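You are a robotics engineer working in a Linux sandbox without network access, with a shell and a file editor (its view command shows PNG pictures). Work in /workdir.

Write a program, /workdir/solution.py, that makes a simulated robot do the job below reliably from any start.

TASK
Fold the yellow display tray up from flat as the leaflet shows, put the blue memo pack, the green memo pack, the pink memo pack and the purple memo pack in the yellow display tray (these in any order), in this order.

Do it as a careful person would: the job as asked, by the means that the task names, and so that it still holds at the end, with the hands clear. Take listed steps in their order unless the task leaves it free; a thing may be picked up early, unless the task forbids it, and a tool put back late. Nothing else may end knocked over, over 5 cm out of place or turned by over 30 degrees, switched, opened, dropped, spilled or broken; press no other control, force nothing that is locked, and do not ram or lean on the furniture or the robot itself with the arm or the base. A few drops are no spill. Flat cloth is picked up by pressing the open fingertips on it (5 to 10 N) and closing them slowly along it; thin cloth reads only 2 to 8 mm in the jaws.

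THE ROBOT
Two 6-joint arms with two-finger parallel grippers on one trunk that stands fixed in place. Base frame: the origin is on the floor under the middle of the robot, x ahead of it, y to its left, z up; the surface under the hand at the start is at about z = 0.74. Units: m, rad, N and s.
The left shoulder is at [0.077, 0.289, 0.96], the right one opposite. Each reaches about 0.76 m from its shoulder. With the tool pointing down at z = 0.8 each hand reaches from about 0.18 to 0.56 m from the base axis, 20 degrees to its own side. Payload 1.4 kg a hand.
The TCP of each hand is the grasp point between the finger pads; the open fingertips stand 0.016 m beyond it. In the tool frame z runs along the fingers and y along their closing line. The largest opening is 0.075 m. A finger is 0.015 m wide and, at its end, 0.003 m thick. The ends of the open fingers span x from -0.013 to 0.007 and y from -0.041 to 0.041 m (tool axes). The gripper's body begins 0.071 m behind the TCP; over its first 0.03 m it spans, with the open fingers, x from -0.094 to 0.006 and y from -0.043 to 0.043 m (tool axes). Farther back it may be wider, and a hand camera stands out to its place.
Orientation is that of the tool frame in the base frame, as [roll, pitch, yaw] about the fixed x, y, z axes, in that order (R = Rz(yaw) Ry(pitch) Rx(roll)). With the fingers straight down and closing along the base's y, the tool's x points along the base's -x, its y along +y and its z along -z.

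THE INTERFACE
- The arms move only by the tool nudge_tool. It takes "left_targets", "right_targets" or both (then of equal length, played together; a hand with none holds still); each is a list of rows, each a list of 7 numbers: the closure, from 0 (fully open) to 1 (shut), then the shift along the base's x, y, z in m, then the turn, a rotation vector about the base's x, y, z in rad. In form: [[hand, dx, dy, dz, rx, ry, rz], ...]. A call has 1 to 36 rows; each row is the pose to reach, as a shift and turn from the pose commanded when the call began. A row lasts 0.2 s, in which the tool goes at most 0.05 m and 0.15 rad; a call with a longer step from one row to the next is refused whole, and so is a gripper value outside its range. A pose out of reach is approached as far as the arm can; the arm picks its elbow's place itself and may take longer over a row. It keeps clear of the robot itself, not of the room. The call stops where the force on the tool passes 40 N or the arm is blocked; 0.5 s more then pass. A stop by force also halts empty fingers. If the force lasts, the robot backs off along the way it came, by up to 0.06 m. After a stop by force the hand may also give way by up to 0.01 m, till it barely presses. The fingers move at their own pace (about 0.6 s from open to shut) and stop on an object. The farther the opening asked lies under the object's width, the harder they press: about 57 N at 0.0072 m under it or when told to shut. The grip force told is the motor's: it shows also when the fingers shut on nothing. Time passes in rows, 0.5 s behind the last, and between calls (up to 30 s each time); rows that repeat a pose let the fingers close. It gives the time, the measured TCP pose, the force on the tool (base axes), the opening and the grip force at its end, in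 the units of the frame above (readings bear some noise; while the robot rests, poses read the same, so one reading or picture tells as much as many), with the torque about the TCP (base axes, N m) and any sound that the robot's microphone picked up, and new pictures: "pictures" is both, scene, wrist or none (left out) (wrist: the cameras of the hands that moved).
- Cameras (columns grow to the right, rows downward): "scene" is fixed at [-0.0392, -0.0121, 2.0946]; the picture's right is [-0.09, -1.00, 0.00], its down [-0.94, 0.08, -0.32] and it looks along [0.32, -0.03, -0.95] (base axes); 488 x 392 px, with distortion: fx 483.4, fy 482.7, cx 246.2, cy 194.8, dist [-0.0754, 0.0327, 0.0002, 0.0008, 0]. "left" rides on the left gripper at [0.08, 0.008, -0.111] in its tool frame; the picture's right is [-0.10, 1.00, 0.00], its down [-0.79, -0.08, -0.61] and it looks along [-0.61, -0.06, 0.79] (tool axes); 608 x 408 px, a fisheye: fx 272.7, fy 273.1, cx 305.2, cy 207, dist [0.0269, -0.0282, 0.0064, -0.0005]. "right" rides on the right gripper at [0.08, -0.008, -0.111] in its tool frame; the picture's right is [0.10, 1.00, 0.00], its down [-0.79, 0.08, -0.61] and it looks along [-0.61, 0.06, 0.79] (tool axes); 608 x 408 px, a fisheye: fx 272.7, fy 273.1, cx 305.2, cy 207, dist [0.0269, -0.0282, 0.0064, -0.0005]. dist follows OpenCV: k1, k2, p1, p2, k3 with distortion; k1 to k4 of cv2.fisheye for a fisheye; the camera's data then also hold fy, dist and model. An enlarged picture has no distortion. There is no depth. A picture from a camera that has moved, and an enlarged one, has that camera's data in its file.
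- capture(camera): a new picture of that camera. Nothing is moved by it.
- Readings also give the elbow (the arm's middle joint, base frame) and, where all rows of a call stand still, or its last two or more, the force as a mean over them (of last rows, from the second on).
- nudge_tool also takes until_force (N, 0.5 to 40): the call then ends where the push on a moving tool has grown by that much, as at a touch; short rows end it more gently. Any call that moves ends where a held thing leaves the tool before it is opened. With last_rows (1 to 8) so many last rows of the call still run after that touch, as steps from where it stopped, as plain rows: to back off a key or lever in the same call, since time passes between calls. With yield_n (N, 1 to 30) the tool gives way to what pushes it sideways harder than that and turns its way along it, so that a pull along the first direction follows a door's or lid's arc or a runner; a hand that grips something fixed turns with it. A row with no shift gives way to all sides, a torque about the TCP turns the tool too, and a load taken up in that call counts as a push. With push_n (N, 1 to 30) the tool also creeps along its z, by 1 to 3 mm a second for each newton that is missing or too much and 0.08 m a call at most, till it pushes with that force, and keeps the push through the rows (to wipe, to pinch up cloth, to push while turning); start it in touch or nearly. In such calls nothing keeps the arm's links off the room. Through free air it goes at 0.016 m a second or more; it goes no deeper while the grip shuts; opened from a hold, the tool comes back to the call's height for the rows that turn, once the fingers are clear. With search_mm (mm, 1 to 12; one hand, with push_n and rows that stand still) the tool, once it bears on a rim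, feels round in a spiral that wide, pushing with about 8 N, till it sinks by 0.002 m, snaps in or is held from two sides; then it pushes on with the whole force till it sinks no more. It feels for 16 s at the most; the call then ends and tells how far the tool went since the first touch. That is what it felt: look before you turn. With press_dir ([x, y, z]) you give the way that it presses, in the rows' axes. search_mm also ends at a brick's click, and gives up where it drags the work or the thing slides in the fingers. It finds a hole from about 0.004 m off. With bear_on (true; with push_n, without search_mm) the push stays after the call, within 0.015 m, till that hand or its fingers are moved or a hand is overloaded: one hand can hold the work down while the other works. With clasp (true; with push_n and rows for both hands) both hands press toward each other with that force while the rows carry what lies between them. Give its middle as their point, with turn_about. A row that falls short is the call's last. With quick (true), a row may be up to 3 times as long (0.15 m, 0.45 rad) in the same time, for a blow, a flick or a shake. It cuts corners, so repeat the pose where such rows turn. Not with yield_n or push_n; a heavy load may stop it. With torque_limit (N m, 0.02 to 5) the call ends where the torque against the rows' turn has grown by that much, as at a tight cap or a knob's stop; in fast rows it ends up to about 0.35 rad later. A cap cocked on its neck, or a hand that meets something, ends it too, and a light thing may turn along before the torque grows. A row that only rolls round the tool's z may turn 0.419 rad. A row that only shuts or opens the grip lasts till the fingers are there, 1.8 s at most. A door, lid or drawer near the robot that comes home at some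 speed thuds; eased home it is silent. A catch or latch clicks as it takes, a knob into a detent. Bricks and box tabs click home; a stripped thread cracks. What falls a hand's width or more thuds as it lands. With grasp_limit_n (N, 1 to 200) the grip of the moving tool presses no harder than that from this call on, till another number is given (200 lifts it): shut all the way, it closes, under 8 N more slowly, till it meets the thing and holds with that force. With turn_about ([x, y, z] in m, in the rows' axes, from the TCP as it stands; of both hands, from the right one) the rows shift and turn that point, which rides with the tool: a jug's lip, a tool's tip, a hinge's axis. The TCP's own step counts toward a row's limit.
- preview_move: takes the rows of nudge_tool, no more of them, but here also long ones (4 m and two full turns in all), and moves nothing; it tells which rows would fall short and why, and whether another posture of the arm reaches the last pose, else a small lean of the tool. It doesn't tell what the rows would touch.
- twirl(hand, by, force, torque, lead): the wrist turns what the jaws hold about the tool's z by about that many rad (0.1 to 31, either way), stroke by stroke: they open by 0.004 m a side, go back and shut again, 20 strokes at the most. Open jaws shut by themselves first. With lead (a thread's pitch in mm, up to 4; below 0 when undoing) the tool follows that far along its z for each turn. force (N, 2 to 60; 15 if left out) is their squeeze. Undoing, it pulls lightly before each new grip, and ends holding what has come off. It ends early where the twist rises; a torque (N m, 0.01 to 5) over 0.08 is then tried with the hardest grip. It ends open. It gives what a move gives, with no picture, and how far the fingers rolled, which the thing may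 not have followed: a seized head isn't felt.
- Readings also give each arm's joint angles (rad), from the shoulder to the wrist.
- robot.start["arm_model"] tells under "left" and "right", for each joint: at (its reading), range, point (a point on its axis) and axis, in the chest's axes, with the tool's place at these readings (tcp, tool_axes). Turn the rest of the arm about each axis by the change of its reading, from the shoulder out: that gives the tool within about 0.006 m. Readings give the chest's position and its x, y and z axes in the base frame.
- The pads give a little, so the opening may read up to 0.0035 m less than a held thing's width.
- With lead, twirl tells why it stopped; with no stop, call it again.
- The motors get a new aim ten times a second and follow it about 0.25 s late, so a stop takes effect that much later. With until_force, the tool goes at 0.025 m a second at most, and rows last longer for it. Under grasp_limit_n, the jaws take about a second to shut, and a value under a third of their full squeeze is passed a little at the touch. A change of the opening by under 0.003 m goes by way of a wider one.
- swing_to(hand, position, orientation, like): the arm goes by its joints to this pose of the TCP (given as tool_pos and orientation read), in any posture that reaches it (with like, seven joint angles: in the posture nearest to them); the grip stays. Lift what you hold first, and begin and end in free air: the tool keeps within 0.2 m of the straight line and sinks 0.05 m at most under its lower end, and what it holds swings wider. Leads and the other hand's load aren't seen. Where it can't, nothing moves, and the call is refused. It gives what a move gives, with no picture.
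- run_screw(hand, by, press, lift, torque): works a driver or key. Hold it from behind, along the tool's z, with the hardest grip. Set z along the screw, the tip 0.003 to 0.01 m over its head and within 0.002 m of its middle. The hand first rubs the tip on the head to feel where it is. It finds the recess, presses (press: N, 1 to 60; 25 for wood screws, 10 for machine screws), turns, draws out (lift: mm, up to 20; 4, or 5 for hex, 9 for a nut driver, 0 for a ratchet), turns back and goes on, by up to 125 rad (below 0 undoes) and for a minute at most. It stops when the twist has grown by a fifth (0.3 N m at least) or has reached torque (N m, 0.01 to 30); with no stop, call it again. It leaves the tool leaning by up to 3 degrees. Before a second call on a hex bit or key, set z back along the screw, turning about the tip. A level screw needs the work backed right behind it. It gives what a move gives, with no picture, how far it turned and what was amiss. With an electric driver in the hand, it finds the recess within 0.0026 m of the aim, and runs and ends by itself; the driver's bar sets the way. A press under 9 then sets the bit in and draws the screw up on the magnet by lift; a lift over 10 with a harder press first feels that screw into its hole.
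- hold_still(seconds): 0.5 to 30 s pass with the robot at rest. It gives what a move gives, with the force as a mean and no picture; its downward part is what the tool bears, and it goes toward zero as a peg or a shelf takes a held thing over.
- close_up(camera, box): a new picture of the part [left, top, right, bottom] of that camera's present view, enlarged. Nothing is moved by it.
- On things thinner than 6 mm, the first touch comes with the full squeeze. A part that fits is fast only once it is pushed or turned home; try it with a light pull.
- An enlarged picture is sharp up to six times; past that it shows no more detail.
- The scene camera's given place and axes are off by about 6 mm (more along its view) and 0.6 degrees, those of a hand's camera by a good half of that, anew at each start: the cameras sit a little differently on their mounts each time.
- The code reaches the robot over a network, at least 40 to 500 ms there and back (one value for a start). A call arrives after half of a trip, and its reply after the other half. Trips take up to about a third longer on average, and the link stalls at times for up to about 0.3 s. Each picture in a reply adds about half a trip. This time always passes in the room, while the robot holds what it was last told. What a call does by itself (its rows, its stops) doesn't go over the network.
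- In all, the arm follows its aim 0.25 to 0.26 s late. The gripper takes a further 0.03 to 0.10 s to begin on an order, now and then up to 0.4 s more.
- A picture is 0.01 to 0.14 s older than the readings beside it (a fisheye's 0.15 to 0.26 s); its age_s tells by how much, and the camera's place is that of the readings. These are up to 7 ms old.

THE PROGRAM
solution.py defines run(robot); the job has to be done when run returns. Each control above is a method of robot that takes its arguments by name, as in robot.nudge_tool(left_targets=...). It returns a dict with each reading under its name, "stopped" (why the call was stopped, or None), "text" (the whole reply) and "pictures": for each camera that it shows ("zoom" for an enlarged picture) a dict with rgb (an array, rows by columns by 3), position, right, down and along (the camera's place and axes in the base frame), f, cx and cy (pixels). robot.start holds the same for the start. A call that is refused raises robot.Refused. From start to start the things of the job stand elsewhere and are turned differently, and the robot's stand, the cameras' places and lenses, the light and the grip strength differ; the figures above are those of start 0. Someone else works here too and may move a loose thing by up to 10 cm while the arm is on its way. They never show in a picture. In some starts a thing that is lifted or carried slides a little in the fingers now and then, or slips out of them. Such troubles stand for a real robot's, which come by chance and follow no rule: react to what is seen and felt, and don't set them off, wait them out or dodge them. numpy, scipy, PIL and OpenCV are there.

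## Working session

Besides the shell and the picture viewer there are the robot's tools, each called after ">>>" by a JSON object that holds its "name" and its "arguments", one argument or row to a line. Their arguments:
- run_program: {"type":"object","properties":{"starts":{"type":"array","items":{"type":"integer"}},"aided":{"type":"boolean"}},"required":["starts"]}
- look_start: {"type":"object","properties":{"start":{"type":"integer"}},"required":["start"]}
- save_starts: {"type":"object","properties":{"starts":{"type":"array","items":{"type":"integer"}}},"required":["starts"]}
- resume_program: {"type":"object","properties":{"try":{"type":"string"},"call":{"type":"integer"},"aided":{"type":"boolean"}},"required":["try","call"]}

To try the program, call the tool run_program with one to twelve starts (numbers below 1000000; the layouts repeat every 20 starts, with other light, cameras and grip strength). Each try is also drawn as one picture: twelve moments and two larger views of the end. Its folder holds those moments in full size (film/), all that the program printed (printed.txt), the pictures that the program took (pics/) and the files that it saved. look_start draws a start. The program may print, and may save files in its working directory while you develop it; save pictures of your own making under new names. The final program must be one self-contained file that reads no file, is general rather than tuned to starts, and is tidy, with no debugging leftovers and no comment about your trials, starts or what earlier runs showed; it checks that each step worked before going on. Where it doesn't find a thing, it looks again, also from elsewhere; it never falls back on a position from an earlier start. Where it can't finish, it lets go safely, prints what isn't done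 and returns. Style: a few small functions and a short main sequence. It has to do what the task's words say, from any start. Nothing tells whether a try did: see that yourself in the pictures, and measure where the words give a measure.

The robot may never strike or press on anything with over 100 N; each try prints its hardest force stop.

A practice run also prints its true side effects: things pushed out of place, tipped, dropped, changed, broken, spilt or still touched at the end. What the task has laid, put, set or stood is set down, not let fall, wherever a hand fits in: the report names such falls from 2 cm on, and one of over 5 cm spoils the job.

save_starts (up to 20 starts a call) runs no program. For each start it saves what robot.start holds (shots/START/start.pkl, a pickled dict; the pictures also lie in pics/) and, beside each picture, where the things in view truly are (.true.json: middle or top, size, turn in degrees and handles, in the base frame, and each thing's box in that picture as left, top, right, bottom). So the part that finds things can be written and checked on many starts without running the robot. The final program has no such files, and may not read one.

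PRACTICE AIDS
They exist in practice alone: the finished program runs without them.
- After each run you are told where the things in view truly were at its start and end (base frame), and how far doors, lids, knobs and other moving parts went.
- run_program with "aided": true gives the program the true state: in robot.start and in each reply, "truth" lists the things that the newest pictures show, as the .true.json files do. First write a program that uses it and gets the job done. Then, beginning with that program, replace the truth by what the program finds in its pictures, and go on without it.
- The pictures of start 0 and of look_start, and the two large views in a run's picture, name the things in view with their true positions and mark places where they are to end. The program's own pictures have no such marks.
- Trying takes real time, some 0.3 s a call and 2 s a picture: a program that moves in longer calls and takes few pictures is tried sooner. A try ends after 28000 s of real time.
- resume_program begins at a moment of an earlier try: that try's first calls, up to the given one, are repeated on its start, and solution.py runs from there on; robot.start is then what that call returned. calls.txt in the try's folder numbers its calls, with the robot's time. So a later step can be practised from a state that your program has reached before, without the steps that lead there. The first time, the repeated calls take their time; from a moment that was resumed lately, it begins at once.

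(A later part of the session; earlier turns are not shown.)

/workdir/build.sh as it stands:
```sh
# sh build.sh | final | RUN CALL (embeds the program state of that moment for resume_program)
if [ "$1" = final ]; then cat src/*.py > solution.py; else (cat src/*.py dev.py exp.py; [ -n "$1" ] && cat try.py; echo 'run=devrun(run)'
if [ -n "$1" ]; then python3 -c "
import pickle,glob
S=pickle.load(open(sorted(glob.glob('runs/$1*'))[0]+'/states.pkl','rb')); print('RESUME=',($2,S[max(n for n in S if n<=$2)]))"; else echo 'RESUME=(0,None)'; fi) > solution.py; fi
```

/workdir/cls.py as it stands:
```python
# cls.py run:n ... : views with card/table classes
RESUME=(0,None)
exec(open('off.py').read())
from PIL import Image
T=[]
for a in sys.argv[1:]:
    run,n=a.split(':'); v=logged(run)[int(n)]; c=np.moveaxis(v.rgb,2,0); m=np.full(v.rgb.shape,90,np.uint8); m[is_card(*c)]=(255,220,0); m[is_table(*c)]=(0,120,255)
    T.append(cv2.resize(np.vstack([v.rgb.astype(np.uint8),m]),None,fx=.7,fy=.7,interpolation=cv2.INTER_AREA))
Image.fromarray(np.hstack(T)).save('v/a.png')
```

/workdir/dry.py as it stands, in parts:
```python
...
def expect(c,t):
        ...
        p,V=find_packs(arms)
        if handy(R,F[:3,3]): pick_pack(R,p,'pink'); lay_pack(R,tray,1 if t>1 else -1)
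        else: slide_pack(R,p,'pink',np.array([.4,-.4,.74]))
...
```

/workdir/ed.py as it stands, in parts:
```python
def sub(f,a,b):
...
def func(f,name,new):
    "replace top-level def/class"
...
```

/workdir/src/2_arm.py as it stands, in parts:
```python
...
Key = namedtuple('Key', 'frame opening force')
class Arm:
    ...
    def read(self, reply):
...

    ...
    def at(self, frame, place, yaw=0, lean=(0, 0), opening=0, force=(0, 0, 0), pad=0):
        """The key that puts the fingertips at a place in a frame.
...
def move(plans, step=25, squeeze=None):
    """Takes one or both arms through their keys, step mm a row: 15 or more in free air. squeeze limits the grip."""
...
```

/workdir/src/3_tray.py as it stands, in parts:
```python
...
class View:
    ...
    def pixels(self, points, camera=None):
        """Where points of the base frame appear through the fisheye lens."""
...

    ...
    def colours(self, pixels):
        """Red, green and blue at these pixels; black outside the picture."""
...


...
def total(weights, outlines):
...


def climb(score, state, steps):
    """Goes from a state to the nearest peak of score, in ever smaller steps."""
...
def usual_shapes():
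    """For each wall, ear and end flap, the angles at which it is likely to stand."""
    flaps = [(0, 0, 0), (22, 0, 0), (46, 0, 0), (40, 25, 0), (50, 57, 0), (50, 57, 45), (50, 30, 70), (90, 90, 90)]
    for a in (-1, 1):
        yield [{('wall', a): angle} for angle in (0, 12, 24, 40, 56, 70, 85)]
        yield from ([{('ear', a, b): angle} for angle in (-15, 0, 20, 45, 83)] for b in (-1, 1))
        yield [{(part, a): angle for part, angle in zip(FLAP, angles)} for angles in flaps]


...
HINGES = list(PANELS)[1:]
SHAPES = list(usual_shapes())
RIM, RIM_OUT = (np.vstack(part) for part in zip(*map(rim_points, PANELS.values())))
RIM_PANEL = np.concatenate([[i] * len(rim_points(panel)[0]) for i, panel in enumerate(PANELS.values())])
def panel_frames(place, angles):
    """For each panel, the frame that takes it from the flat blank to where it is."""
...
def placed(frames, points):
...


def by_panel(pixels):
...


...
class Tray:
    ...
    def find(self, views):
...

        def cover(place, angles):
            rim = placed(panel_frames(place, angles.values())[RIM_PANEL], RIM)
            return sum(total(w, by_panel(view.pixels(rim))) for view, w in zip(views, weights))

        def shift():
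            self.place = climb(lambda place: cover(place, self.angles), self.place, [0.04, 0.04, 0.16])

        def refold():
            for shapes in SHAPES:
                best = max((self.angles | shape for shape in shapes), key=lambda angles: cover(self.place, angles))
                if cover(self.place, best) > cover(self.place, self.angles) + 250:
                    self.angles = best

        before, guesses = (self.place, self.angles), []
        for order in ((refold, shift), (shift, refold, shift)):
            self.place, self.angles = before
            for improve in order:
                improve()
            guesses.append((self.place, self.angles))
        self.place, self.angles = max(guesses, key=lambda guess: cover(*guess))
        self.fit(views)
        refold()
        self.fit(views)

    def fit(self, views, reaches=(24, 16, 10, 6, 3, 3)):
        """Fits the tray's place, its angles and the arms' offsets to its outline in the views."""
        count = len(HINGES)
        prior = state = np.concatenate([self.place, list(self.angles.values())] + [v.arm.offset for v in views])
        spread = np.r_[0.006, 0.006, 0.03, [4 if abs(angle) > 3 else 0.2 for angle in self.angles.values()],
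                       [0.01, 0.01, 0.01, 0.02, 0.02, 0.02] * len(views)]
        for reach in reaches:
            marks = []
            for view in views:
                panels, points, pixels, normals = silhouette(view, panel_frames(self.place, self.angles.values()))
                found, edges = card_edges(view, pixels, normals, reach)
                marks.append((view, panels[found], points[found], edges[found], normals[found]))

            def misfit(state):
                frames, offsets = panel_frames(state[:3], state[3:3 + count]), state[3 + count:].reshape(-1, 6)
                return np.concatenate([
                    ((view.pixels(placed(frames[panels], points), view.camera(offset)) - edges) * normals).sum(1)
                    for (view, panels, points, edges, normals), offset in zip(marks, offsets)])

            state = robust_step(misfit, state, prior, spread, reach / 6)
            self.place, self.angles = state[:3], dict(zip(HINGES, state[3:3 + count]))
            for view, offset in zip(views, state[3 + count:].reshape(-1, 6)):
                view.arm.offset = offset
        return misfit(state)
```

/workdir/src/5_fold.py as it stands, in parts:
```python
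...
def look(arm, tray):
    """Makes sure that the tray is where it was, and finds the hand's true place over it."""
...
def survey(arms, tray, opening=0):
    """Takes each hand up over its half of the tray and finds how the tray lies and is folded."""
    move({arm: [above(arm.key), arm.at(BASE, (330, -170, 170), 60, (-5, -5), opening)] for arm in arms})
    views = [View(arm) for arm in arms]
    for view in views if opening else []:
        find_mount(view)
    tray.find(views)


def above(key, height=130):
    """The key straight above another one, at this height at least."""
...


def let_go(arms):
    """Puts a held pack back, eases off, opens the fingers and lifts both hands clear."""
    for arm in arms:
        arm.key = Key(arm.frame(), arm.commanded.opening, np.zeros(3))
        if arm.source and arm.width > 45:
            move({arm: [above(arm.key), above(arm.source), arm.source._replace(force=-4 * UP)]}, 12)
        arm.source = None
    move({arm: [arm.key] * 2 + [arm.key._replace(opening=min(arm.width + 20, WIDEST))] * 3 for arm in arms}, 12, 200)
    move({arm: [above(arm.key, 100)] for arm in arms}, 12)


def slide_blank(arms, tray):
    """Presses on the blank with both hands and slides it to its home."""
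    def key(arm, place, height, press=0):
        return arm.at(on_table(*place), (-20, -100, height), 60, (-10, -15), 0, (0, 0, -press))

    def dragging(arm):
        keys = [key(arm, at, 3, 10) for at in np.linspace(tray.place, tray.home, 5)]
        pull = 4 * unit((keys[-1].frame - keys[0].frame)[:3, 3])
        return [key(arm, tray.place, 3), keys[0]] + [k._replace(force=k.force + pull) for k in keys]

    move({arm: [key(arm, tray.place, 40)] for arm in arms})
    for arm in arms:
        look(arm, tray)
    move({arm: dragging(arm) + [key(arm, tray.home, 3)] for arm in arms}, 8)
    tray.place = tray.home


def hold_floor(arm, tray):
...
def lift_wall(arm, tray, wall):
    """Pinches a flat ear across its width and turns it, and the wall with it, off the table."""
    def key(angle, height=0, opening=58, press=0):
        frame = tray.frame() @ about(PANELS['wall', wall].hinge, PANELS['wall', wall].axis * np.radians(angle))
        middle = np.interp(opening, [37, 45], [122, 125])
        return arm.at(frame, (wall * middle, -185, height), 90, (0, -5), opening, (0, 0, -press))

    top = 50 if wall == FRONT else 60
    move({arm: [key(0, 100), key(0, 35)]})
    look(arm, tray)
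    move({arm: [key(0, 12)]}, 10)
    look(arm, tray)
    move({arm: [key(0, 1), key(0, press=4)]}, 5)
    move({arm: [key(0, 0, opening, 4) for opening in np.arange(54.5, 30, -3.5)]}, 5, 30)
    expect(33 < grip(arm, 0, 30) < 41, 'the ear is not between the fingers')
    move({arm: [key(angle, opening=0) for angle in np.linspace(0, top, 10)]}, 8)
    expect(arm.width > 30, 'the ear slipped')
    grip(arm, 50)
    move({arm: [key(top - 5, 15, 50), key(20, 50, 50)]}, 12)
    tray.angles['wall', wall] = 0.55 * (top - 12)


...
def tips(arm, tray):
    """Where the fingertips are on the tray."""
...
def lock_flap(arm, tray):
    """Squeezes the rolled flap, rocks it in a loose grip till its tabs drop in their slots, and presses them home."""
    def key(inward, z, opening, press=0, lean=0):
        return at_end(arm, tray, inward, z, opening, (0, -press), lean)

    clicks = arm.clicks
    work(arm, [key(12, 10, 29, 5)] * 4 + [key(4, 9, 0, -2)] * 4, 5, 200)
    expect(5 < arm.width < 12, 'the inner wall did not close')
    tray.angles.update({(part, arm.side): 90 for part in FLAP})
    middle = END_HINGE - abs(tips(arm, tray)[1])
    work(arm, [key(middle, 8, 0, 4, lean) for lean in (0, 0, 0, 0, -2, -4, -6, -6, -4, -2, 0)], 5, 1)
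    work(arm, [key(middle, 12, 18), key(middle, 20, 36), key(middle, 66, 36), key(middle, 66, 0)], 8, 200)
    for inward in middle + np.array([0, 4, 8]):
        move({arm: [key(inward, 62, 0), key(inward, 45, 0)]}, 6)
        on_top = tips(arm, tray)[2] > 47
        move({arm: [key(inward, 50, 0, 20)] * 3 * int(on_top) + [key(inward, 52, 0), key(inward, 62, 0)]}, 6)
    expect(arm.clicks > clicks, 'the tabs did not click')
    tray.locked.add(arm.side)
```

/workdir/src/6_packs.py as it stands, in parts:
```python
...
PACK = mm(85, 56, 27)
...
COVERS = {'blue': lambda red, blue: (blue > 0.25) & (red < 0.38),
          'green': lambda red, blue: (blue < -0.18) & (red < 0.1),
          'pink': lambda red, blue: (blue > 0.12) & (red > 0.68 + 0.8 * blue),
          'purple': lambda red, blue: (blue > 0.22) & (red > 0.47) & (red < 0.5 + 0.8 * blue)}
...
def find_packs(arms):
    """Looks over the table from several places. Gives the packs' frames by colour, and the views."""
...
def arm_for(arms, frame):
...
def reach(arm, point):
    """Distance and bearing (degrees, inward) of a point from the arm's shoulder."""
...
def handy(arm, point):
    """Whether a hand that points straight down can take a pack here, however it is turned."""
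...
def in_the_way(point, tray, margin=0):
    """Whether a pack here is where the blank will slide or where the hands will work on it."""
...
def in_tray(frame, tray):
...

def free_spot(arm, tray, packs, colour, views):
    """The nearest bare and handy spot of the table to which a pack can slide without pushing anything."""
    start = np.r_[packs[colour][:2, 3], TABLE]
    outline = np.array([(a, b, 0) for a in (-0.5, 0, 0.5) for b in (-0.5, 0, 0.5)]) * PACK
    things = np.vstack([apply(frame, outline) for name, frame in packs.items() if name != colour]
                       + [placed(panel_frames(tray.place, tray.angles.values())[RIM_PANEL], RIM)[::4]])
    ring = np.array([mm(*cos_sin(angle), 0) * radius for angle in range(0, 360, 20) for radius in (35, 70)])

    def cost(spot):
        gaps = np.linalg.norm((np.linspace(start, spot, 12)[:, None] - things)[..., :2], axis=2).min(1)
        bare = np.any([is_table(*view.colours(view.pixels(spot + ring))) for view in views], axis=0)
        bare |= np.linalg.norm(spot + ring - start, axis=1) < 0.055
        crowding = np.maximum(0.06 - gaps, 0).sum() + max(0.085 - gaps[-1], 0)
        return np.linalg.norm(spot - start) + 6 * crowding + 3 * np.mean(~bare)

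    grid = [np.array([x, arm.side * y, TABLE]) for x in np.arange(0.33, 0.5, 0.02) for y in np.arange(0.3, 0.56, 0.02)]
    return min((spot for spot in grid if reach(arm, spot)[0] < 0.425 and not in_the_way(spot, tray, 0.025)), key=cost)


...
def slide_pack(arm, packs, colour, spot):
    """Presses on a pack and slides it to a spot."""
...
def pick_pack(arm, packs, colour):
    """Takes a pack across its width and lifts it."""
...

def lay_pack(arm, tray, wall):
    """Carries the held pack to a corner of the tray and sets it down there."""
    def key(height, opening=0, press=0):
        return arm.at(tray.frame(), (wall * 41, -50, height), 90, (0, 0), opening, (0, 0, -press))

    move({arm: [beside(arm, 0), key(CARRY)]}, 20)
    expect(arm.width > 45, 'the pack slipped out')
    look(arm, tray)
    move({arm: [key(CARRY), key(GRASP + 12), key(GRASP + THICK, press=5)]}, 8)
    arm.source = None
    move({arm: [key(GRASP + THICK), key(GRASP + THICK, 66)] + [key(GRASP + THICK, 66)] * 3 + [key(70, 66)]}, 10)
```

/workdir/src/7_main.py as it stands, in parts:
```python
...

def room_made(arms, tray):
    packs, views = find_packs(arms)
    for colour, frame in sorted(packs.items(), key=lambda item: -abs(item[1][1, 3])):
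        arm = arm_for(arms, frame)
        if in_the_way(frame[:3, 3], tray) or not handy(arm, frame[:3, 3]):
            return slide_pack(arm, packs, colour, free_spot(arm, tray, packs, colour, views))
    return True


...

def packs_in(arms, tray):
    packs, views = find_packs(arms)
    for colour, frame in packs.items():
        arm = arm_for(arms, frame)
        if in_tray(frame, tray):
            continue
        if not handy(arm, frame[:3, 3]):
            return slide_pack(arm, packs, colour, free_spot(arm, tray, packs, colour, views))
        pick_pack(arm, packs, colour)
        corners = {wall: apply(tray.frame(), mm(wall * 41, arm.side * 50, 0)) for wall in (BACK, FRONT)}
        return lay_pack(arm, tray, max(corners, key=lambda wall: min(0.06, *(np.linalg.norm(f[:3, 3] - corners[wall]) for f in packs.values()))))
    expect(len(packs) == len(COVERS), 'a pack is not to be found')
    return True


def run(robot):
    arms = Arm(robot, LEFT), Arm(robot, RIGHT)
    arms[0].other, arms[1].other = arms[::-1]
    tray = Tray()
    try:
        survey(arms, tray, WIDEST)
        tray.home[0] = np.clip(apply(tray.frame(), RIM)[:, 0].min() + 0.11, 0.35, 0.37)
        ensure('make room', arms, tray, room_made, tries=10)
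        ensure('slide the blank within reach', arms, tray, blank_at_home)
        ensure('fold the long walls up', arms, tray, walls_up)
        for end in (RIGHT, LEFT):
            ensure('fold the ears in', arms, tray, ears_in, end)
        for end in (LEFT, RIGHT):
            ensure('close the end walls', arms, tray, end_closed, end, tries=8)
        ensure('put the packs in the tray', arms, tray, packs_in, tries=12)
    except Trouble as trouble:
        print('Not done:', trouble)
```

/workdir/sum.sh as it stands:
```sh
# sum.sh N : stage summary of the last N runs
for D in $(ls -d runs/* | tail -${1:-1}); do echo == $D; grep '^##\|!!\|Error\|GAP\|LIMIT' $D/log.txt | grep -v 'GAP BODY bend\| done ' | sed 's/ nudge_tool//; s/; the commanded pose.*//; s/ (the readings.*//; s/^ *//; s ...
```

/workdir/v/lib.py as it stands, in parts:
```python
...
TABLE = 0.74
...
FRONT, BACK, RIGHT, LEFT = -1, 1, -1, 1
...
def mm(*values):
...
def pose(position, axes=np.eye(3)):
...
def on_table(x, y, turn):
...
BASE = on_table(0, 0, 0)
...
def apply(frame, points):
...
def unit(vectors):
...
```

```bash
cd /workdir && cat > /tmp/e.py <<'E'
from ed import *
A='src/2_arm.py';T='src/3_tray.py';F='src/5_fold.py';P='src/6_packs.py';M='src/7_main.py'
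s=open(T).read(); a=s.index("        def cover(place, angles):"); b=s.index("    def fit(self, views")
s=s[:a]+'''        def cover(place, angles):
            rim = placed(panel_frames(place, angles.values())[RIM_PANEL], RIM)
            surprises = sum(abs(angles[name] - before[1][name]) > 10 for name in HINGES)
            return sum(total(w, by_panel(view.pixels(rim))) for view, w in zip(views, weights)) - 150 * surprises

        def shift():
            self.place = climb(lambda place: cover(place, self.angles), self.place, [0.04, 0.04, 0.16])

        def refold():
            for shapes in SHAPES:
                best = max((self.angles | shape for shape in shapes), key=lambda angles: cover(self.place, angles))
                if cover(self.place, best) > cover(self.place, self.angles) + 150:
                    self.angles = best

        before, guesses = (self.place, self.angles), []
        for order in ((refold, shift, refold), (shift, refold, shift)):
            self.place, self.angles = before
            for improve in order:
                improve()
            guesses.append((self.place, self.angles))
        self.place, self.angles = max(guesses, key=lambda guess: cover(*guess))
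        self.fit(views)
        refold()
        self.fit(views)

'''+s[b:]; open(T,'w').write(s)
sub(T,"""            self.place, self.angles = state[:3], dict(""","""            state[3:3 + count] = state[3:3 + count].clip(max=91)
            self.place, self.angles = state[:3], dict(""")
sub(T,"(50, 57, 45), (50, 30, 70),","(50, 52, 38), (50, 30, 60),")
sub(F,'''    """Takes each hand up over its half of the tray and finds how the tray lies and is folded."""
    move({arm: [above(arm.key), arm.at(BASE, (330, -170, 170), 60, (-5, -5), opening)] for arm in arms})
''','''    """Looks down on the tray with one hand from the front and one from the back, and finds how it lies."""
    posts = {LEFT: ((330, -170, 170), 60), RIGHT: ((430, -170, 170), 90)}
    move({arm: [above(arm.key), arm.at(BASE, *posts[arm.side], (-5, -5), opening)] for arm in arms})
''')
sub(F,"""        arm.key = Key(arm.frame(), arm.commanded.opening, np.zeros(3))
""","""        off_the_robot = pose(mm(12 if arm.frame()[0, 3] < 0.25 else 0, 0, 0))
        arm.key = Key(off_the_robot @ arm.frame(), arm.commanded.opening, np.zeros(3))
""")
func(F,'slide_blank','''def slide_blank(arms, tray):
    """Presses on the blank with both hands and slides it to its home, pulling harder where a hand lags."""
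    def key(arm, place, height, press=0):
        return arm.at(on_table(*place), (-20, -100, height), 60, (-10, -15), 0, (0, 0, -press))

    def pulling(arm, keys, most):
        lag = (keys[-1].frame - arm.frame())[:3, 3] * [1, 1, 0]
        return [k._replace(force=arm.key.force + unit(lag) * min(most, 300 * np.linalg.norm(lag))) for k in keys]

    move({arm: [key(arm, tray.place, 40)] for arm in arms})
    for arm in arms:
        look(arm, tray)
    move({arm: [key(arm, tray.place, 3), key(arm, tray.place, 3, 10)] for arm in arms}, 8)
    for places in (np.linspace(tray.place, tray.home, 5), [tray.home], [tray.home]):
        move({arm: pulling(arm, [key(arm, place, 3) for place in places], 4) for arm in arms}, 8)
    tray.place = tray.home
''')
sub(F,"""    for inward in middle + np.array([0, 4, 8]):
        move({arm: [key(inward, 62, 0), key(inward, 45, 0)]}, 6)
        on_top = tips(arm, tray)[2] > 47
        move({arm: [key(inward, 50, 0, 20)] * 3 * int(on_top) + [key(inward, 52, 0), key(inward, 62, 0)]}, 6)
""","""    for inward in middle + np.array([2, -2, 6, -6]):
        move({arm: [above(arm.key, 78), key(inward, 62, 0), key(inward, 45, 0)]}, 6)
        if tips(arm, tray)[2] > 48:
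            move({arm: [key(inward, 50, 0, 26)] * 4}, 6)
            if arm.clicks > clicks and tips(arm, tray)[2] > 42:
                break
""")
sub(F,"key(0, press=4)]}, 5)","key(0, press=5)]}, 5)")
sub(F,"key(0, 0, opening, 4) for","key(0, 0, opening, 5) for")
sub(P,'''def free_spot(''','''def obstacles(tray, packs, colour):
    """Points of the tray and of the packs of the other colours."""
    outline = np.array([(a, b, 0) for a in np.linspace(-0.5, 0.5, 5) for b in (-0.5, 0, 0.5)]) * PACK
    rim = placed(panel_frames(tray.place, tray.angles.values())[RIM_PANEL], RIM)[::4]
    return np.vstack([rim] + [apply(frame, outline) for name, frame in packs.items() if name != colour])


def graspable(arm, tray, packs, colour):
    """Whether a hand that points straight down reaches a pack, however it is turned, and has room beside it."""
    frame = packs[colour]
    crowded = (np.abs(apply(np.linalg.inv(frame), obstacles(tray, packs, colour))[:, :2]) < mm(32, 52)).all(1).any()
    return frame[0, 3] > 0.295 and reach(arm, frame[:3, 3])[0] < 0.455 and not crowded


def free_spot(''')
func(P,'handy','')
sub(P,"""    start = np.r_[packs[colour][:2, 3], TABLE]
    outline = np.array([(a, b, 0) for a in (-0.5, 0, 0.5) for b in (-0.5, 0, 0.5)]) * PACK
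    things = np.vstack([apply(frame, outline) for name, frame in packs.items() if name != colour]
                       + [placed(panel_frames(tray.place, tray.angles.values())[RIM_PANEL], RIM)[::4]])
""","""    start, things = np.r_[packs[colour][:2, 3], TABLE], obstacles(tray, packs, colour)
""")
sub(P,'''def lay_pack(arm, tray, wall):
    """Carries the held pack to a corner of the tray and sets it down there."""
    def key(height, opening=0, press=0):
        return arm.at(tray.frame(), (wall * 41, -50, height), 90, (0, 0), opening, (0, 0, -press))
''','''def free_corner(arm, tray, packs):
    """The corner of the tray with most room, rather at the arm's own end and at the back."""
    def room(corner):
        point = apply(tray.frame(), mm(corner[0], -arm.side * corner[1], 0))
        return min(0.068, *(np.linalg.norm((frame[:3, 3] - point)[:2]) for frame in packs.values()))

    return max([(41, -47), (-41, -47), (41, 53), (-41, 53)], key=room)


def lay_pack(arm, tray, corner):
    """Carries the held pack to a corner of the tray and sets it down there."""
    def key(height, opening=0, press=0):
        return arm.at(tray.frame(), (*corner, height), 90, (0, 0), opening, (0, 0, -press))
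''')
func(M,'room_made','''def room_made(arms, tray):
    packs, views = find_packs(arms)
    for colour, frame in sorted(packs.items(), key=lambda item: -abs(item[1][1, 3])):
        if in_the_way(frame[:3, 3], tray):
            arm = arm_for(arms, frame)
            return slide_pack(arm, packs, colour, free_spot(arm, tray, packs, colour, views))
    return True
''')
func(M,'packs_in','''def packs_in(arms, tray):
    packs, views = find_packs(arms)
    outside = {colour: arm_for(arms, frame) for colour, frame in packs.items() if not in_tray(frame, tray)}
    for colour, arm in outside.items():
        if graspable(arm, tray, packs, colour):
            pick_pack(arm, packs, colour)
            return lay_pack(arm, tray, free_corner(arm, tray, packs))
    for colour, arm in outside.items():
        return slide_pack(arm, packs, colour, free_spot(arm, tray, packs, colour, views))
    expect(len(packs) == len(COVERS), 'a pack is not to be found')
    return True
''')
sub(M,"+ 0.11, 0.35, 0.37)","+ 0.11, 0.36, 0.385)")
sub(M,"tray, walls_up)","tray, walls_up, tries=8)")
sub('dry.py',"if handy(R,F[:3,3]): pick_pack(R,p,'pink'); lay_pack(R,tray,1 if t>1 else -1)","if graspable(R,tray,{'pink':F},'pink'): pick_pack(R,p,'pink'); lay_pack(R,tray,(41 if t>1 else -41,-47))")
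E
PYTHONPATH=. python3 /tmp/e.py && python3 dry.py 0.36 && python3 dry.py 0.385;  python3 dry.py 0.385 -1; python3 dry.py 0.385 0 | grep -v -- '--'; sh build.sh; export OMP_NUM_THREADS=1; python3 tfind.py 052,053 | tail -22
```

```text
dry ok 
dry ok 
dry ok 
052_start1 264 {} [22.2 -1.7  0.4]
052_start10 199 {'lT': (29, 50), 'lI': (59, 33)} [ 0.4 -2.7 -0.5]
053_start18 140 {'bw': (0, 77)} [-0.4  6.5  2.4]
053_start18 147 {'fw': (0, 82), 'bw': (85, 77), 'rbe': (83, -1), 'lbe': (83, -1)} [12.7  6.6  2.6]
053_start18 162 {} [-25.8   6.8   1.8]
053_start18 177 {} [-24.4   5.    1. ]
053_start6 163 {'bw': (38, 23)} [13.9 -1.8 -0.3]
053_start7 191 {'lO': (49, 44)} [-1.2 -0.7 -0.4]
101 wall rms [8.2 8. ]
```

>>> {"name": "run_program", "arguments": {
  "starts": [0,2,6,18,12],
  "aided": true
}}

```text
start 0: the program ran to its end; ended at 887 s after 373 calls; force stops 0; side effects: none; picture: runs/054_start0/film.png
truly, at the start (base frame, m): yellow display tray middle [0.369, -0.019, 0.741], turned -70.0 degrees; blue memo pack middle [0.377, 0.279, 0.754], turned 156.0 degrees; yellow display tray inside top [0.373, -0.017, 0.743], turned -70.0 degrees; green memo pack middle [0.497, 0.324, 0.754], turned -128.0 degrees; pink memo pack middle [0.265, -0.342, 0.754], turned 105.0 degrees; purple memo pack middle [0.366, -0.422, 0.754], turned -167.0 degrees; yellow display tray left outer wall middle [0.32, 0.115, 0.741], turned to 0.0 degrees (shut 90.0, open 0.0); yellow display tray left wall top middle [0.311, 0.141, 0.741], turned to 0.0 degrees (shut 90.0, open 0.0); yellow display tray left inner wall middle [0.301, 0.166, 0.741], turned to 0.0 degrees (shut 90.0, open 0.0); yellow display tray right outer wall middle [0.418, -0.152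, 0.741], turned to 0.0 degrees (shut 90.0, open 0.0); yellow display tray right front ear middle [0.31, -0.211, 0.741], turned to 0.0 degrees (shut 90.0, open 0.0); yellow display tray right wall top middle [0.428, -0.178, 0.741], turned to 0.0 degrees (shut 90.0, open 0.0); yellow display tray right inner wall middle [0.437, -0.203, 0.741], turned to 0.0 degrees (shut 90.0, open 0.0); yellow display tray left front ear middle [0.2, 0.089, 0.741], turned to 0.0 degrees (shut 90.0, open 0.0); yellow display tray left back ear middle [0.428, 0.173, 0.741], turned to 0.0 degrees (shut 90.0, open 0.0); yellow display tray front wall middle [0.253, -0.061, 0.741], turned to 0.0 degrees (shut 90.0, open 0.0)
truly, at the end (base frame, m): yellow display tray middle [0.349, 0.002, 0.741], turned -92.0 degrees; blue memo pack middle [0.393, 0.057, 0.757], turned -1.0 degrees; yellow display tray inside top [0.353, 0.002, 0.743], turned -92.0 degrees; green memo pack middle [0.312, 0.059, 0.757], turned 180.0 degrees; pink memo pack middle [0.305, -0.05, 0.757], turned 178.0 degrees; purple memo pack middle [0.388, -0.056, 0.757], turned -1.0 degrees; yellow display tray left wall top middle [0.353, 0.117, 0.79], turned to 80.9 degrees (shut 90.0, open 0.0); yellow display tray left outer wall middle [0.353, 0.12, 0.766], turned to 89.5 degrees (shut 90.0, open 0.0); yellow display tray left back ear middle [0.407, 0.115, 0.766], turned to 89.7 degrees (shut 90.0, open 0.0); yellow display tray right wall top middle [0.345, -0.113, 0.79], turned to 86.2 degrees (shut 90.0, open 0.0); yellow display tray left inner wall middle [0.352, 0.113, 0.767], turned to 98.2 degrees (shut 90.0, open 0.0); yellow display tray left front ear middle [0.297, 0.119, 0.767], turned to 89.7 degrees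 (shut 90.0, open 0.0); yellow display tray right back ear middle [0.4, -0.115, 0.766], turned to 89.7 degrees (shut 90.0, open 0.0); yellow display tray right outer wall middle [0.345, -0.117, 0.766], turned to 89.4 degrees (shut 90.0, open 0.0); yellow display tray right inner wall middle [0.345, -0.11, 0.766], turned to 92.9 degrees (shut 90.0, open 0.0); yellow display tray right front ear middle [0.289, -0.111, 0.767], turned to 89.7 degrees (shut 90.0, open 0.0)
truly, parts that move: yellow display tray left outer wall turns from 90 (shut) to 0 (open) degrees: 0 at the start, 0 to 90.5 on the way, 89.5 at the end; yellow display tray left wall top turns from 90 (shut) to 0 (open) degrees: 0 at the start, 0 to 99.1 on the way, 80.9 at the end; yellow display tray left inner wall turns from 90 (shut) to 0 (open) degrees: 0 at the start, 0 to 109.4 on the way, 98.2 at the end; yellow display tray right outer wall turns from 90 (shut) to 0 (open) degrees: 0 at the start, 0 to 90.6 on the way, 89.4 at the end; yellow display tray right front ear turns from 90 (shut) to 0 (open) degrees: 0 at the start, -11.3 to 147.2 on the way, 89.7 at the end; yellow display tray right wall top turns from 90 (shut) to 0 (open) degrees: 0 at the start, -0.2 to 100 on the way, 86.2 at the end; yellow display tray right inner wall turns from 90 (shut) to 0 (open) degrees: 0 at the start, 0 to 110.6 on the way, 92.9 at the end; yellow display tray left front ear turns from 90 (shut) to 0 (open) degrees: 0 at the start, -11.3 to 142 on the way, 89.7 at the end

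start 2: the program ran to its end; ended at 191 s after 96 calls; force stops 0; side effects: display is still touched; picture: runs/054_start2/film.png
truly, at the start (base frame, m): yellow display tray middle [0.411, -0.002, 0.741], turned -99.0 degrees; blue memo pack middle [0.431, 0.383, 0.754], turned 82.0 degrees; yellow display tray inside top [0.415, -0.003, 0.743], turned -99.0 degrees; green memo pack middle [0.429, 0.301, 0.754], turned -98.0 degrees; pink memo pack middle [0.424, -0.312, 0.754], turned -162.0 degrees; purple memo pack middle [0.709, -0.197, 0.754], turned -114.0 degrees; yellow display tray right wall top middle [0.383, -0.169, 0.741], turned to 0.0 degrees (shut 90.0, open 0.0); yellow display tray right inner wall middle [0.379, -0.196, 0.741], turned to 0.0 degrees (shut 90.0, open 0.0); yellow display tray right outer wall middle [0.388, -0.142, 0.741], turned to 0.0 degrees (shut 90.0, open 0.0); yellow display tray left front ear middle [0.317, 0.176, 0.741], turned to 0.0 degrees (shut 90.0, open 0.0); yellow display tray right front ear middle [0.265, -0.14, 0.741], turned to 0.0 degrees (shut 90.0, open 0.0); yellow display tray front wall middle [0.289, 0.018, 0.741], turned to 0.0 degrees (shut 90.0, open 0.0); yellow display tray left outer wall middle [0.434, 0.139, 0.741], turned to 0.0 degrees (shut 90.0, open 0.0); yellow display tray left wall top middle [0.438, 0.166, 0.741], turned to 0.0 degrees (shut 90.0, open 0.0); yellow display tray left inner wall middle [0.443, 0.192, 0.741], turned to 0.0 degrees (shut 90.0, open 0.0); yellow display tray right back ear middle [0.505, -0.179, 0.741], turned to 0.0 degrees (shut 90.0, open 0.0)
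truly, at the end (base frame, m): yellow display tray middle [0.375, 0.002, 0.741], turned -94.0 degrees; green memo pack middle [0.339, 0.368, 0.754], turned -98.0 degrees; pink memo pack middle [0.424, -0.358, 0.754], turned -162.0 degrees; purple memo pack middle [0.709, -0.197, 0.754], turned -114.0 degrees; yellow display tray right outer wall middle [0.366, -0.14, 0.742], turned to 0.0 degrees (shut 90.0, open 0.0); yellow display tray left outer wall middle [0.384, 0.145, 0.742], turned to 0.2 degrees (shut 90.0, open 0.0); yellow display tray right wall top middle [0.364, -0.167, 0.742], turned to -0.0 degrees (shut 90.0, open 0.0); yellow display tray left wall top middle [0.385, 0.172, 0.742], turned to -0.0 degrees (shut 90.0, open 0.0); yellow display tray right inner wall middle [0.362, -0.194, 0.742], turned to -0.0 degrees (shut 90.0, open 0.0); yellow display tray left front ear middle [0.263, 0.17, 0.742], turned to 0.1 degrees (shut 90.0, open 0.0); yellow display tray left inner wall middle [0.387, 0.199, 0.742], turned to -0.0 degrees (shut 90.0, open 0.0); yellow display tray right front ear middle [0.243, -0.149, 0.742], turned to 0.0 degrees (shut 90.0, open 0.0); yellow display tray front wall middle [0.252, 0.01, 0.742], turned to 0.1 degrees (shut 90.0, open 0.0); yellow display tray right back ear middle [0.486, -0.165, 0.742], turned to 0.0 degrees (shut 90.0, open 0.0); yellow display tray left back ear middle [0.506, 0.154, 0.742], turned to 0.1 degrees (shut 90.0, open 0.0); yellow display tray back wall middle [0.498, -0.005, 0.742], turned to 0.0 degrees (shut 90.0, open 0.0)
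truly, parts that move: yellow display tray right wall top turns from 90 (shut) to 0 (open) degrees: 0 at the start, 0 to 0 on the way, -0 at the end; yellow display tray right inner wall turns from 90 (shut) to 0 (open) degrees: 0 at the start, 0 to 0 on the way, -0 at the end; yellow display tray right outer wall turns from 90 (shut) to 0 (open) degrees: 0 at the start, 0 to 0.1 on the way, 0 at the end; yellow display tray left front ear turns from 90 (shut) to 0 (open) degrees: 0 at the start, 0 to 0.2 on the way, 0.1 at the end; yellow display tray right front ear turns from 90 (shut) to 0 (open) degrees: 0 at the start, 0 to 0 on the way, 0 at the end; yellow display tray front wall turns from 90 (shut) to 0 (open) degrees: 0 at the start, 0 to 0.1 on the way, 0.1 at the end; yellow display tray left outer wall turns from 90 (shut) to 0 (open) degrees: 0 at the start, 0 to 0.2 on the way, 0.2 at the end; yellow display tray left wall top turns from 90 (shut) to 0 (open) degrees: 0 at the start, 0 to 0 on the way, -0 at the end
Not done: slide the blank within reach: it does not stay so

start 6: the program ran to its end; ended at 996 s after 354 calls; force stops 0; side effects: none; picture: runs/054_start6/film.png
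truly, at the start (base frame, m): yellow display tray middle [0.412, -0.182, 0.741], turned 113.0 degrees; blue memo pack middle [0.422, 0.198, 0.754], turned 139.0 degrees; yellow display tray inside top [0.408, -0.184, 0.743], turned 113.0 degrees; green memo pack middle [0.627, 0.207, 0.754], turned -144.0 degrees; pink memo pack middle [0.508, -0.473, 0.754], turned 4.0 degrees; purple memo pack middle [0.695, -0.434, 0.754], turned 37.0 degrees; yellow display tray back wall middle [0.299, -0.231, 0.741], turned to 0.0 degrees (shut 90.0, open 0.0); yellow display tray left back ear middle [0.364, -0.377, 0.741], turned to 0.0 degrees (shut 90.0, open 0.0); yellow display tray left outer wall middle [0.468, -0.313, 0.741], turned to 0.0 degrees (shut 90.0, open 0.0); yellow display tray right back ear middle [0.237, -0.084, 0.741], turned to 0.0 degrees (shut 90.0, open 0.0); yellow display tray left wall top middle [0.479, -0.338, 0.741], turned to 0.0 degrees (shut 90.0, open 0.0); yellow display tray right outer wall middle [0.355, -0.052, 0.741], turned to 0.0 degrees (shut 90.0, open 0.0); yellow display tray left inner wall middle [0.49, -0.363, 0.741], turned to 0.0 degrees (shut 90.0, open 0.0); yellow display tray right wall top middle [0.344, -0.026, 0.741], turned to 0.0 degrees (shut 90.0, open 0.0); yellow display tray front wall middle [0.525, -0.133, 0.741], turned to 0.0 degrees (shut 90.0, open 0.0); yellow display tray right inner wall middle [0.334, -0.002, 0.741], turned to 0.0 degrees (shut 90.0, open 0.0)
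truly, at the end (base frame, m): yellow display tray middle [0.344, 0.004, 0.741], turned 90.0 degrees; blue memo pack middle [0.386, 0.054, 0.757], turned 0.0 degrees; yellow display tray inside top [0.34, 0.004, 0.743], turned 90.0 degrees; green memo pack middle [0.309, 0.055, 0.757], turned 180.0 degrees; pink memo pack middle [0.388, -0.054, 0.757], turned -180.0 degrees; purple memo pack middle [0.307, -0.055, 0.757], turned -179.0 degrees; yellow display tray right wall top middle [0.344, 0.119, 0.79], turned to 81.0 degrees (shut 90.0, open 0.0); yellow display tray left wall top middle [0.344, -0.112, 0.79], turned to 83.0 degrees (shut 90.0, open 0.0); yellow display tray right front ear middle [0.399, 0.119, 0.766], turned to 89.7 degrees (shut 90.0, open 0.0); yellow display tray right outer wall middle [0.344, 0.122, 0.766], turned to 89.5 degrees (shut 90.0, open 0.0); yellow display tray right inner wall middle [0.344, 0.115, 0.767], turned to 98.1 degrees (shut 90.0, open 0.0); yellow display tray left front ear middle [0.398, -0.112, 0.766], turned to 89.7 degrees (shut 90.0, open 0.0); yellow display tray left outer wall middle [0.344, -0.115, 0.766], turned to 89.4 degrees (shut 90.0, open 0.0); yellow display tray left inner wall middle [0.344, -0.108, 0.767], turned to 96.1 degrees (shut 90.0, open 0.0); yellow display tray right back ear middle [0.288, 0.119, 0.767], turned to 89.7 degrees (shut 90.0, open 0.0); yellow display tray left back ear middle [0.288, -0.112, 0.767], turned to 89.7 degrees (shut 90.0, open 0.0)
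truly, parts that move: yellow display tray back wall turns from 90 (shut) to 0 (open) degrees: 0 at the start, 0 to 135.8 on the way, 86.1 at the end; yellow display tray left back ear turns from 90 (shut) to 0 (open) degrees: 0 at the start, -10.4 to 144.4 on the way, 89.7 at the end; yellow display tray left outer wall turns from 90 (shut) to 0 (open) degrees: 0 at the start, 0 to 90.5 on the way, 89.4 at the end; yellow display tray right back ear turns from 90 (shut) to 0 (open) degrees: 0 at the start, -10.4 to 145.4 on the way, 89.7 at the end; yellow display tray left wall top turns from 90 (shut) to 0 (open) degrees: 0 at the start, -0.2 to 98.8 on the way, 83 at the end; yellow display tray right outer wall turns from 90 (shut) to 0 (open) degrees: 0 at the start, 0 to 90.5 on the way, 89.5 at the end; yellow display tray left inner wall turns from 90 (shut) to 0 (open) degrees: 0 at the start, 0 to 110.3 on the way, 96.1 at the end; yellow display tray right wall top turns from 90 (shut) to 0 (open) degrees: 0 at the start, 0 to 99.1 on the way, 81 at the end

start 18: the program ran to its end; ended at 1003 s after 394 calls; force stops 0; side effects: none; picture: runs/054_start18/film.png
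truly, at the start (base frame, m): yellow display tray middle [0.474, -0.104, 0.741], turned -62.0 degrees; blue memo pack middle [0.419, 0.277, 0.754], turned -22.0 degrees; yellow display tray inside top [0.477, -0.102, 0.743], turned -62.0 degrees; green memo pack middle [0.674, 0.278, 0.754], turned 83.0 degrees; pink memo pack middle [0.432, -0.41, 0.754], turned -162.0 degrees; purple memo pack middle [0.586, -0.464, 0.754], turned -151.0 degrees; yellow display tray left front ear middle [0.292, -0.018, 0.741], turned to 0.0 degrees (shut 90.0, open 0.0); yellow display tray left inner wall middle [0.383, 0.071, 0.741], turned to 0.0 degrees (shut 90.0, open 0.0); yellow display tray front wall middle [0.364, -0.161, 0.741], turned to 0.0 degrees (shut 90.0, open 0.0); yellow display tray left wall top middle [0.395, 0.047, 0.741], turned to 0.0 degrees (shut 90.0, open 0.0); yellow display tray left outer wall middle [0.408, 0.023, 0.741], turned to 0.0 degrees (shut 90.0, open 0.0); yellow display tray right front ear middle [0.44, -0.302, 0.741], turned to 0.0 degrees (shut 90.0, open 0.0); yellow display tray left back ear middle [0.508, 0.094, 0.741], turned to 0.0 degrees (shut 90.0, open 0.0); yellow display tray right outer wall middle [0.539, -0.23, 0.741], turned to 0.0 degrees (shut 90.0, open 0.0); yellow display tray right wall top middle [0.552, -0.254, 0.741], turned to 0.0 degrees (shut 90.0, open 0.0); yellow display tray right inner wall middle [0.564, -0.278, 0.741], turned to 0.0 degrees (shut 90.0, open 0.0)
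truly, at the end (base frame, m): yellow display tray middle [0.366, 0.003, 0.741], turned -92.0 degrees; blue memo pack middle [0.411, 0.055, 0.757], turned 178.0 degrees; yellow display tray inside top [0.37, 0.003, 0.743], turned -92.0 degrees; green memo pack middle [0.329, 0.063, 0.757], turned -1.0 degrees; pink memo pack middle [0.404, -0.052, 0.757], turned -2.0 degrees; purple memo pack middle [0.33, -0.049, 0.757], turned -1.0 degrees; yellow display tray left wall top middle [0.369, 0.118, 0.79], turned to 80.9 degrees (shut 90.0, open 0.0); yellow display tray right wall top middle [0.362, -0.112, 0.79], turned to 80.1 degrees (shut 90.0, open 0.0); yellow display tray left outer wall middle [0.37, 0.121, 0.766], turned to 89.5 degrees (shut 90.0, open 0.0); yellow display tray left back ear middle [0.424, 0.116, 0.766], turned to 89.7 degrees (shut 90.0, open 0.0); yellow display tray left inner wall middle [0.369, 0.114, 0.767], turned to 98.2 degrees (shut 90.0, open 0.0); yellow display tray right back ear middle [0.417, -0.114, 0.766], turned to 89.7 degrees (shut 90.0, open 0.0); yellow display tray right outer wall middle [0.362, -0.116, 0.766], turned to 89.5 degrees (shut 90.0, open 0.0); yellow display tray right inner wall middle [0.363, -0.109, 0.767], turned to 98.9 degrees (shut 90.0, open 0.0); yellow display tray left front ear middle [0.314, 0.12, 0.767], turned to 89.7 degrees (shut 90.0, open 0.0); yellow display tray right front ear middle [0.307, -0.111, 0.767], turned to 89.7 degrees (shut 90.0, open 0.0)
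truly, parts that move: yellow display tray left front ear turns from 90 (shut) to 0 (open) degrees: 0 at the start, -7.4 to 143.8 on the way, 89.7 at the end; yellow display tray left inner wall turns from 90 (shut) to 0 (open) degrees: 0 at the start, 0 to 109.9 on the way, 98.2 at the end; yellow display tray front wall turns from 90 (shut) to 0 (open) degrees: 0 at the start, 0 to 135.4 on the way, 86.2 at the end; yellow display tray left wall top turns from 90 (shut) to 0 (open) degrees: 0 at the start, 0 to 99 on the way, 80.9 at the end; yellow display tray left outer wall turns from 90 (shut) to 0 (open) degrees: 0 at the start, 0 to 90.5 on the way, 89.5 at the end; yellow display tray right front ear turns from 90 (shut) to 0 (open) degrees: 0 at the start, -7.4 to 150.2 on the way, 89.7 at the end; yellow display tray left back ear turns from 90 (shut) to 0 (open) degrees: 0 at the start, 0 to 148.7 on the way, 89.7 at the end; yellow display tray right outer wall turns from 90 (shut) to 0 (open) degrees: 0 at the start, -2.3 to 90.6 on the way, 89.5 at the end

start 12: the program ran to its end; ended at 862 s after 368 calls; force stops 0; side effects: none; picture: runs/054_start12/film.png
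truly, at the start (base frame, m): yellow display tray middle [0.377, -0.125, 0.741], turned 91.0 degrees; blue memo pack middle [0.451, 0.154, 0.754], turned 177.0 degrees; yellow display tray inside top [0.373, -0.125, 0.743], turned 91.0 degrees; green memo pack middle [0.287, 0.349, 0.754], turned 168.0 degrees; pink memo pack middle [0.269, -0.498, 0.754], turned -90.0 degrees; purple memo pack middle [0.417, -0.501, 0.754], turned -149.0 degrees; yellow display tray left back ear middle [0.259, -0.287, 0.741], turned to 0.0 degrees (shut 90.0, open 0.0); yellow display tray right back ear middle [0.252, 0.032, 0.741], turned to 0.0 degrees (shut 90.0, open 0.0); yellow display tray left outer wall middle [0.381, -0.267, 0.741], turned to 0.0 degrees (shut 90.0, open 0.0); yellow display tray left wall top middle [0.381, -0.294, 0.741], turned to 0.0 degrees (shut 90.0, open 0.0); yellow display tray right wall top middle [0.373, 0.045, 0.741], turned to 0.0 degrees (shut 90.0, open 0.0); yellow display tray right outer wall middle [0.374, 0.018, 0.741], turned to 0.0 degrees (shut 90.0, open 0.0); yellow display tray left inner wall middle [0.382, -0.321, 0.741], turned to 0.0 degrees (shut 90.0, open 0.0); yellow display tray right inner wall middle [0.373, 0.072, 0.741], turned to 0.0 degrees (shut 90.0, open 0.0); yellow display tray back wall middle [0.254, -0.127, 0.741], turned to 0.0 degrees (shut 90.0, open 0.0); yellow display tray left front ear middle [0.503, -0.281, 0.741], turned to 0.0 degrees (shut 90.0, open 0.0)
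truly, at the end (base frame, m): yellow display tray middle [0.369, 0.011, 0.741], turned 90.0 degrees; blue memo pack middle [0.41, 0.062, 0.757], turned 180.0 degrees; yellow display tray inside top [0.365, 0.011, 0.743], turned 90.0 degrees; green memo pack middle [0.331, 0.065, 0.757], turned -1.0 degrees; pink memo pack middle [0.326, -0.043, 0.757], turned 0.0 degrees; purple memo pack middle [0.409, -0.047, 0.757], turned 0.0 degrees; yellow display tray right wall top middle [0.369, 0.126, 0.79], turned to 81.9 degrees (shut 90.0, open 0.0); yellow display tray left wall top middle [0.369, -0.105, 0.79], turned to 83.5 degrees (shut 90.0, open 0.0); yellow display tray right outer wall middle [0.369, 0.129, 0.766], turned to 89.4 degrees (shut 90.0, open 0.0); yellow display tray right front ear middle [0.424, 0.126, 0.765], turned to 89.7 degrees (shut 90.0, open 0.0); yellow display tray right inner wall middle [0.369, 0.122, 0.767], turned to 97.2 degrees (shut 90.0, open 0.0); yellow display tray left front ear middle [0.423, -0.105, 0.765], turned to 89.7 degrees (shut 90.0, open 0.0); yellow display tray left outer wall middle [0.369, -0.108, 0.766], turned to 89.4 degrees (shut 90.0, open 0.0); yellow display tray right back ear middle [0.314, 0.126, 0.767], turned to 89.7 degrees (shut 90.0, open 0.0); yellow display tray left inner wall middle [0.369, -0.101, 0.767], turned to 95.6 degrees (shut 90.0, open 0.0); yellow display tray left back ear middle [0.313, -0.104, 0.767], turned to 89.7 degrees (shut 90.0, open 0.0)
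truly, parts that move: yellow display tray left back ear turns from 90 (shut) to 0 (open) degrees: 0 at the start, -1.3 to 147.6 on the way, 89.7 at the end; yellow display tray right back ear turns from 90 (shut) to 0 (open) degrees: 0 at the start, -1.3 to 146.1 on the way, 89.7 at the end; yellow display tray left outer wall turns from 90 (shut) to 0 (open) degrees: 0 at the start, 0 to 90.6 on the way, 89.4 at the end; yellow display tray left wall top turns from 90 (shut) to 0 (open) degrees: 0 at the start, -0.3 to 99.9 on the way, 83.5 at the end; yellow display tray right wall top turns from 90 (shut) to 0 (open) degrees: 0 at the start, 0 to 99.8 on the way, 81.9 at the end; yellow display tray right outer wall turns from 90 (shut) to 0 (open) degrees: 0 at the start, 0 to 90.5 on the way, 89.4 at the end; yellow display tray left inner wall turns from 90 (shut) to 0 (open) degrees: 0 at the start, 0 to 109.3 on the way, 95.6 at the end; yellow display tray right inner wall turns from 90 (shut) to 0 (open) degrees: 0 at the start, 0 to 110.8 on the way, 97.2 at the end
```

```bash
cd /workdir; sh sum.sh 5
```

```text
== runs/054_start0
room_made 14;blank_at_home 32;blank_at_home 44;blank_at_home 56;blank_at_home 68;walls_up 124;GAP fold_ear:690 (14, (16, 27), 40);ears_in (-1) 144;ears_in (1) 164;end_closed (1) 180;!! 198 ['click, click'];end_closed (1) 201;end_closed (-1) 217;!! 237 ['click, click'];end_closed (-1) 238;packs_in 261;packs_in 284;packs_in 300;packs_in 323;packs_in 339;packs_in 362;
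== runs/054_start12
room_made 14;blank_at_home 32;walls_up 88;ears_in (-1) 108;ears_in (1) 128;end_closed (1) 144;!! 160 ['stopped in row 6 (left hand): the held thing left the tool;TROUBLE end_closed Trouble('the tabs did not click');!! 190 ['click, click'];end_closed (1) 191;end_closed (-1) 207;!! 223 ['stopped in row 5 (right hand): the held thing left the tool;!! 226 ['click, click'];end_closed (-1) 229;packs_in 252;packs_in 275;packs_in 291;packs_in 314;packs_in 334;packs_in 357;
== runs/054_start18
room_made 14;room_made 30;blank_at_home 48;walls_up 104;ears_in (-1) 124;ears_in (1) 144;end_closed (1) 160;end_closed (1) 176;!! 194 ['click, click'];end_closed (1) 197;end_closed (-1) 213;!! 229 ['stopped in row 5 (right hand): the held thing left the tool;!! 232 ['click, click'];end_closed (-1) 235;packs_in 258;!! 277 ['stopped in row 8 (right hand): the held thing left the tool;TROUBLE packs_in Trouble('the pack slipped out');packs_in 302;packs_in 321;packs_in 344;packs_in 360;packs_in 383;
== runs/054_start2
room_made 14;room_made 30;blank_at_home 48;blank_at_home 60;blank_at_home 72;blank_at_home 84;blank_at_home 96;
== runs/054_start6
room_made 14;blank_at_home 32;walls_up 88;ears_in (-1) 108;ears_in (1) 128;end_closed (1) 144;!! 164 ['click, click'];end_closed (1) 165;end_closed (-1) 181;!! 199 ['click, click'];end_closed (-1) 202;packs_in 225;packs_in 241;packs_in 264;packs_in 280;packs_in 304;packs_in 320;packs_in 343;
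```

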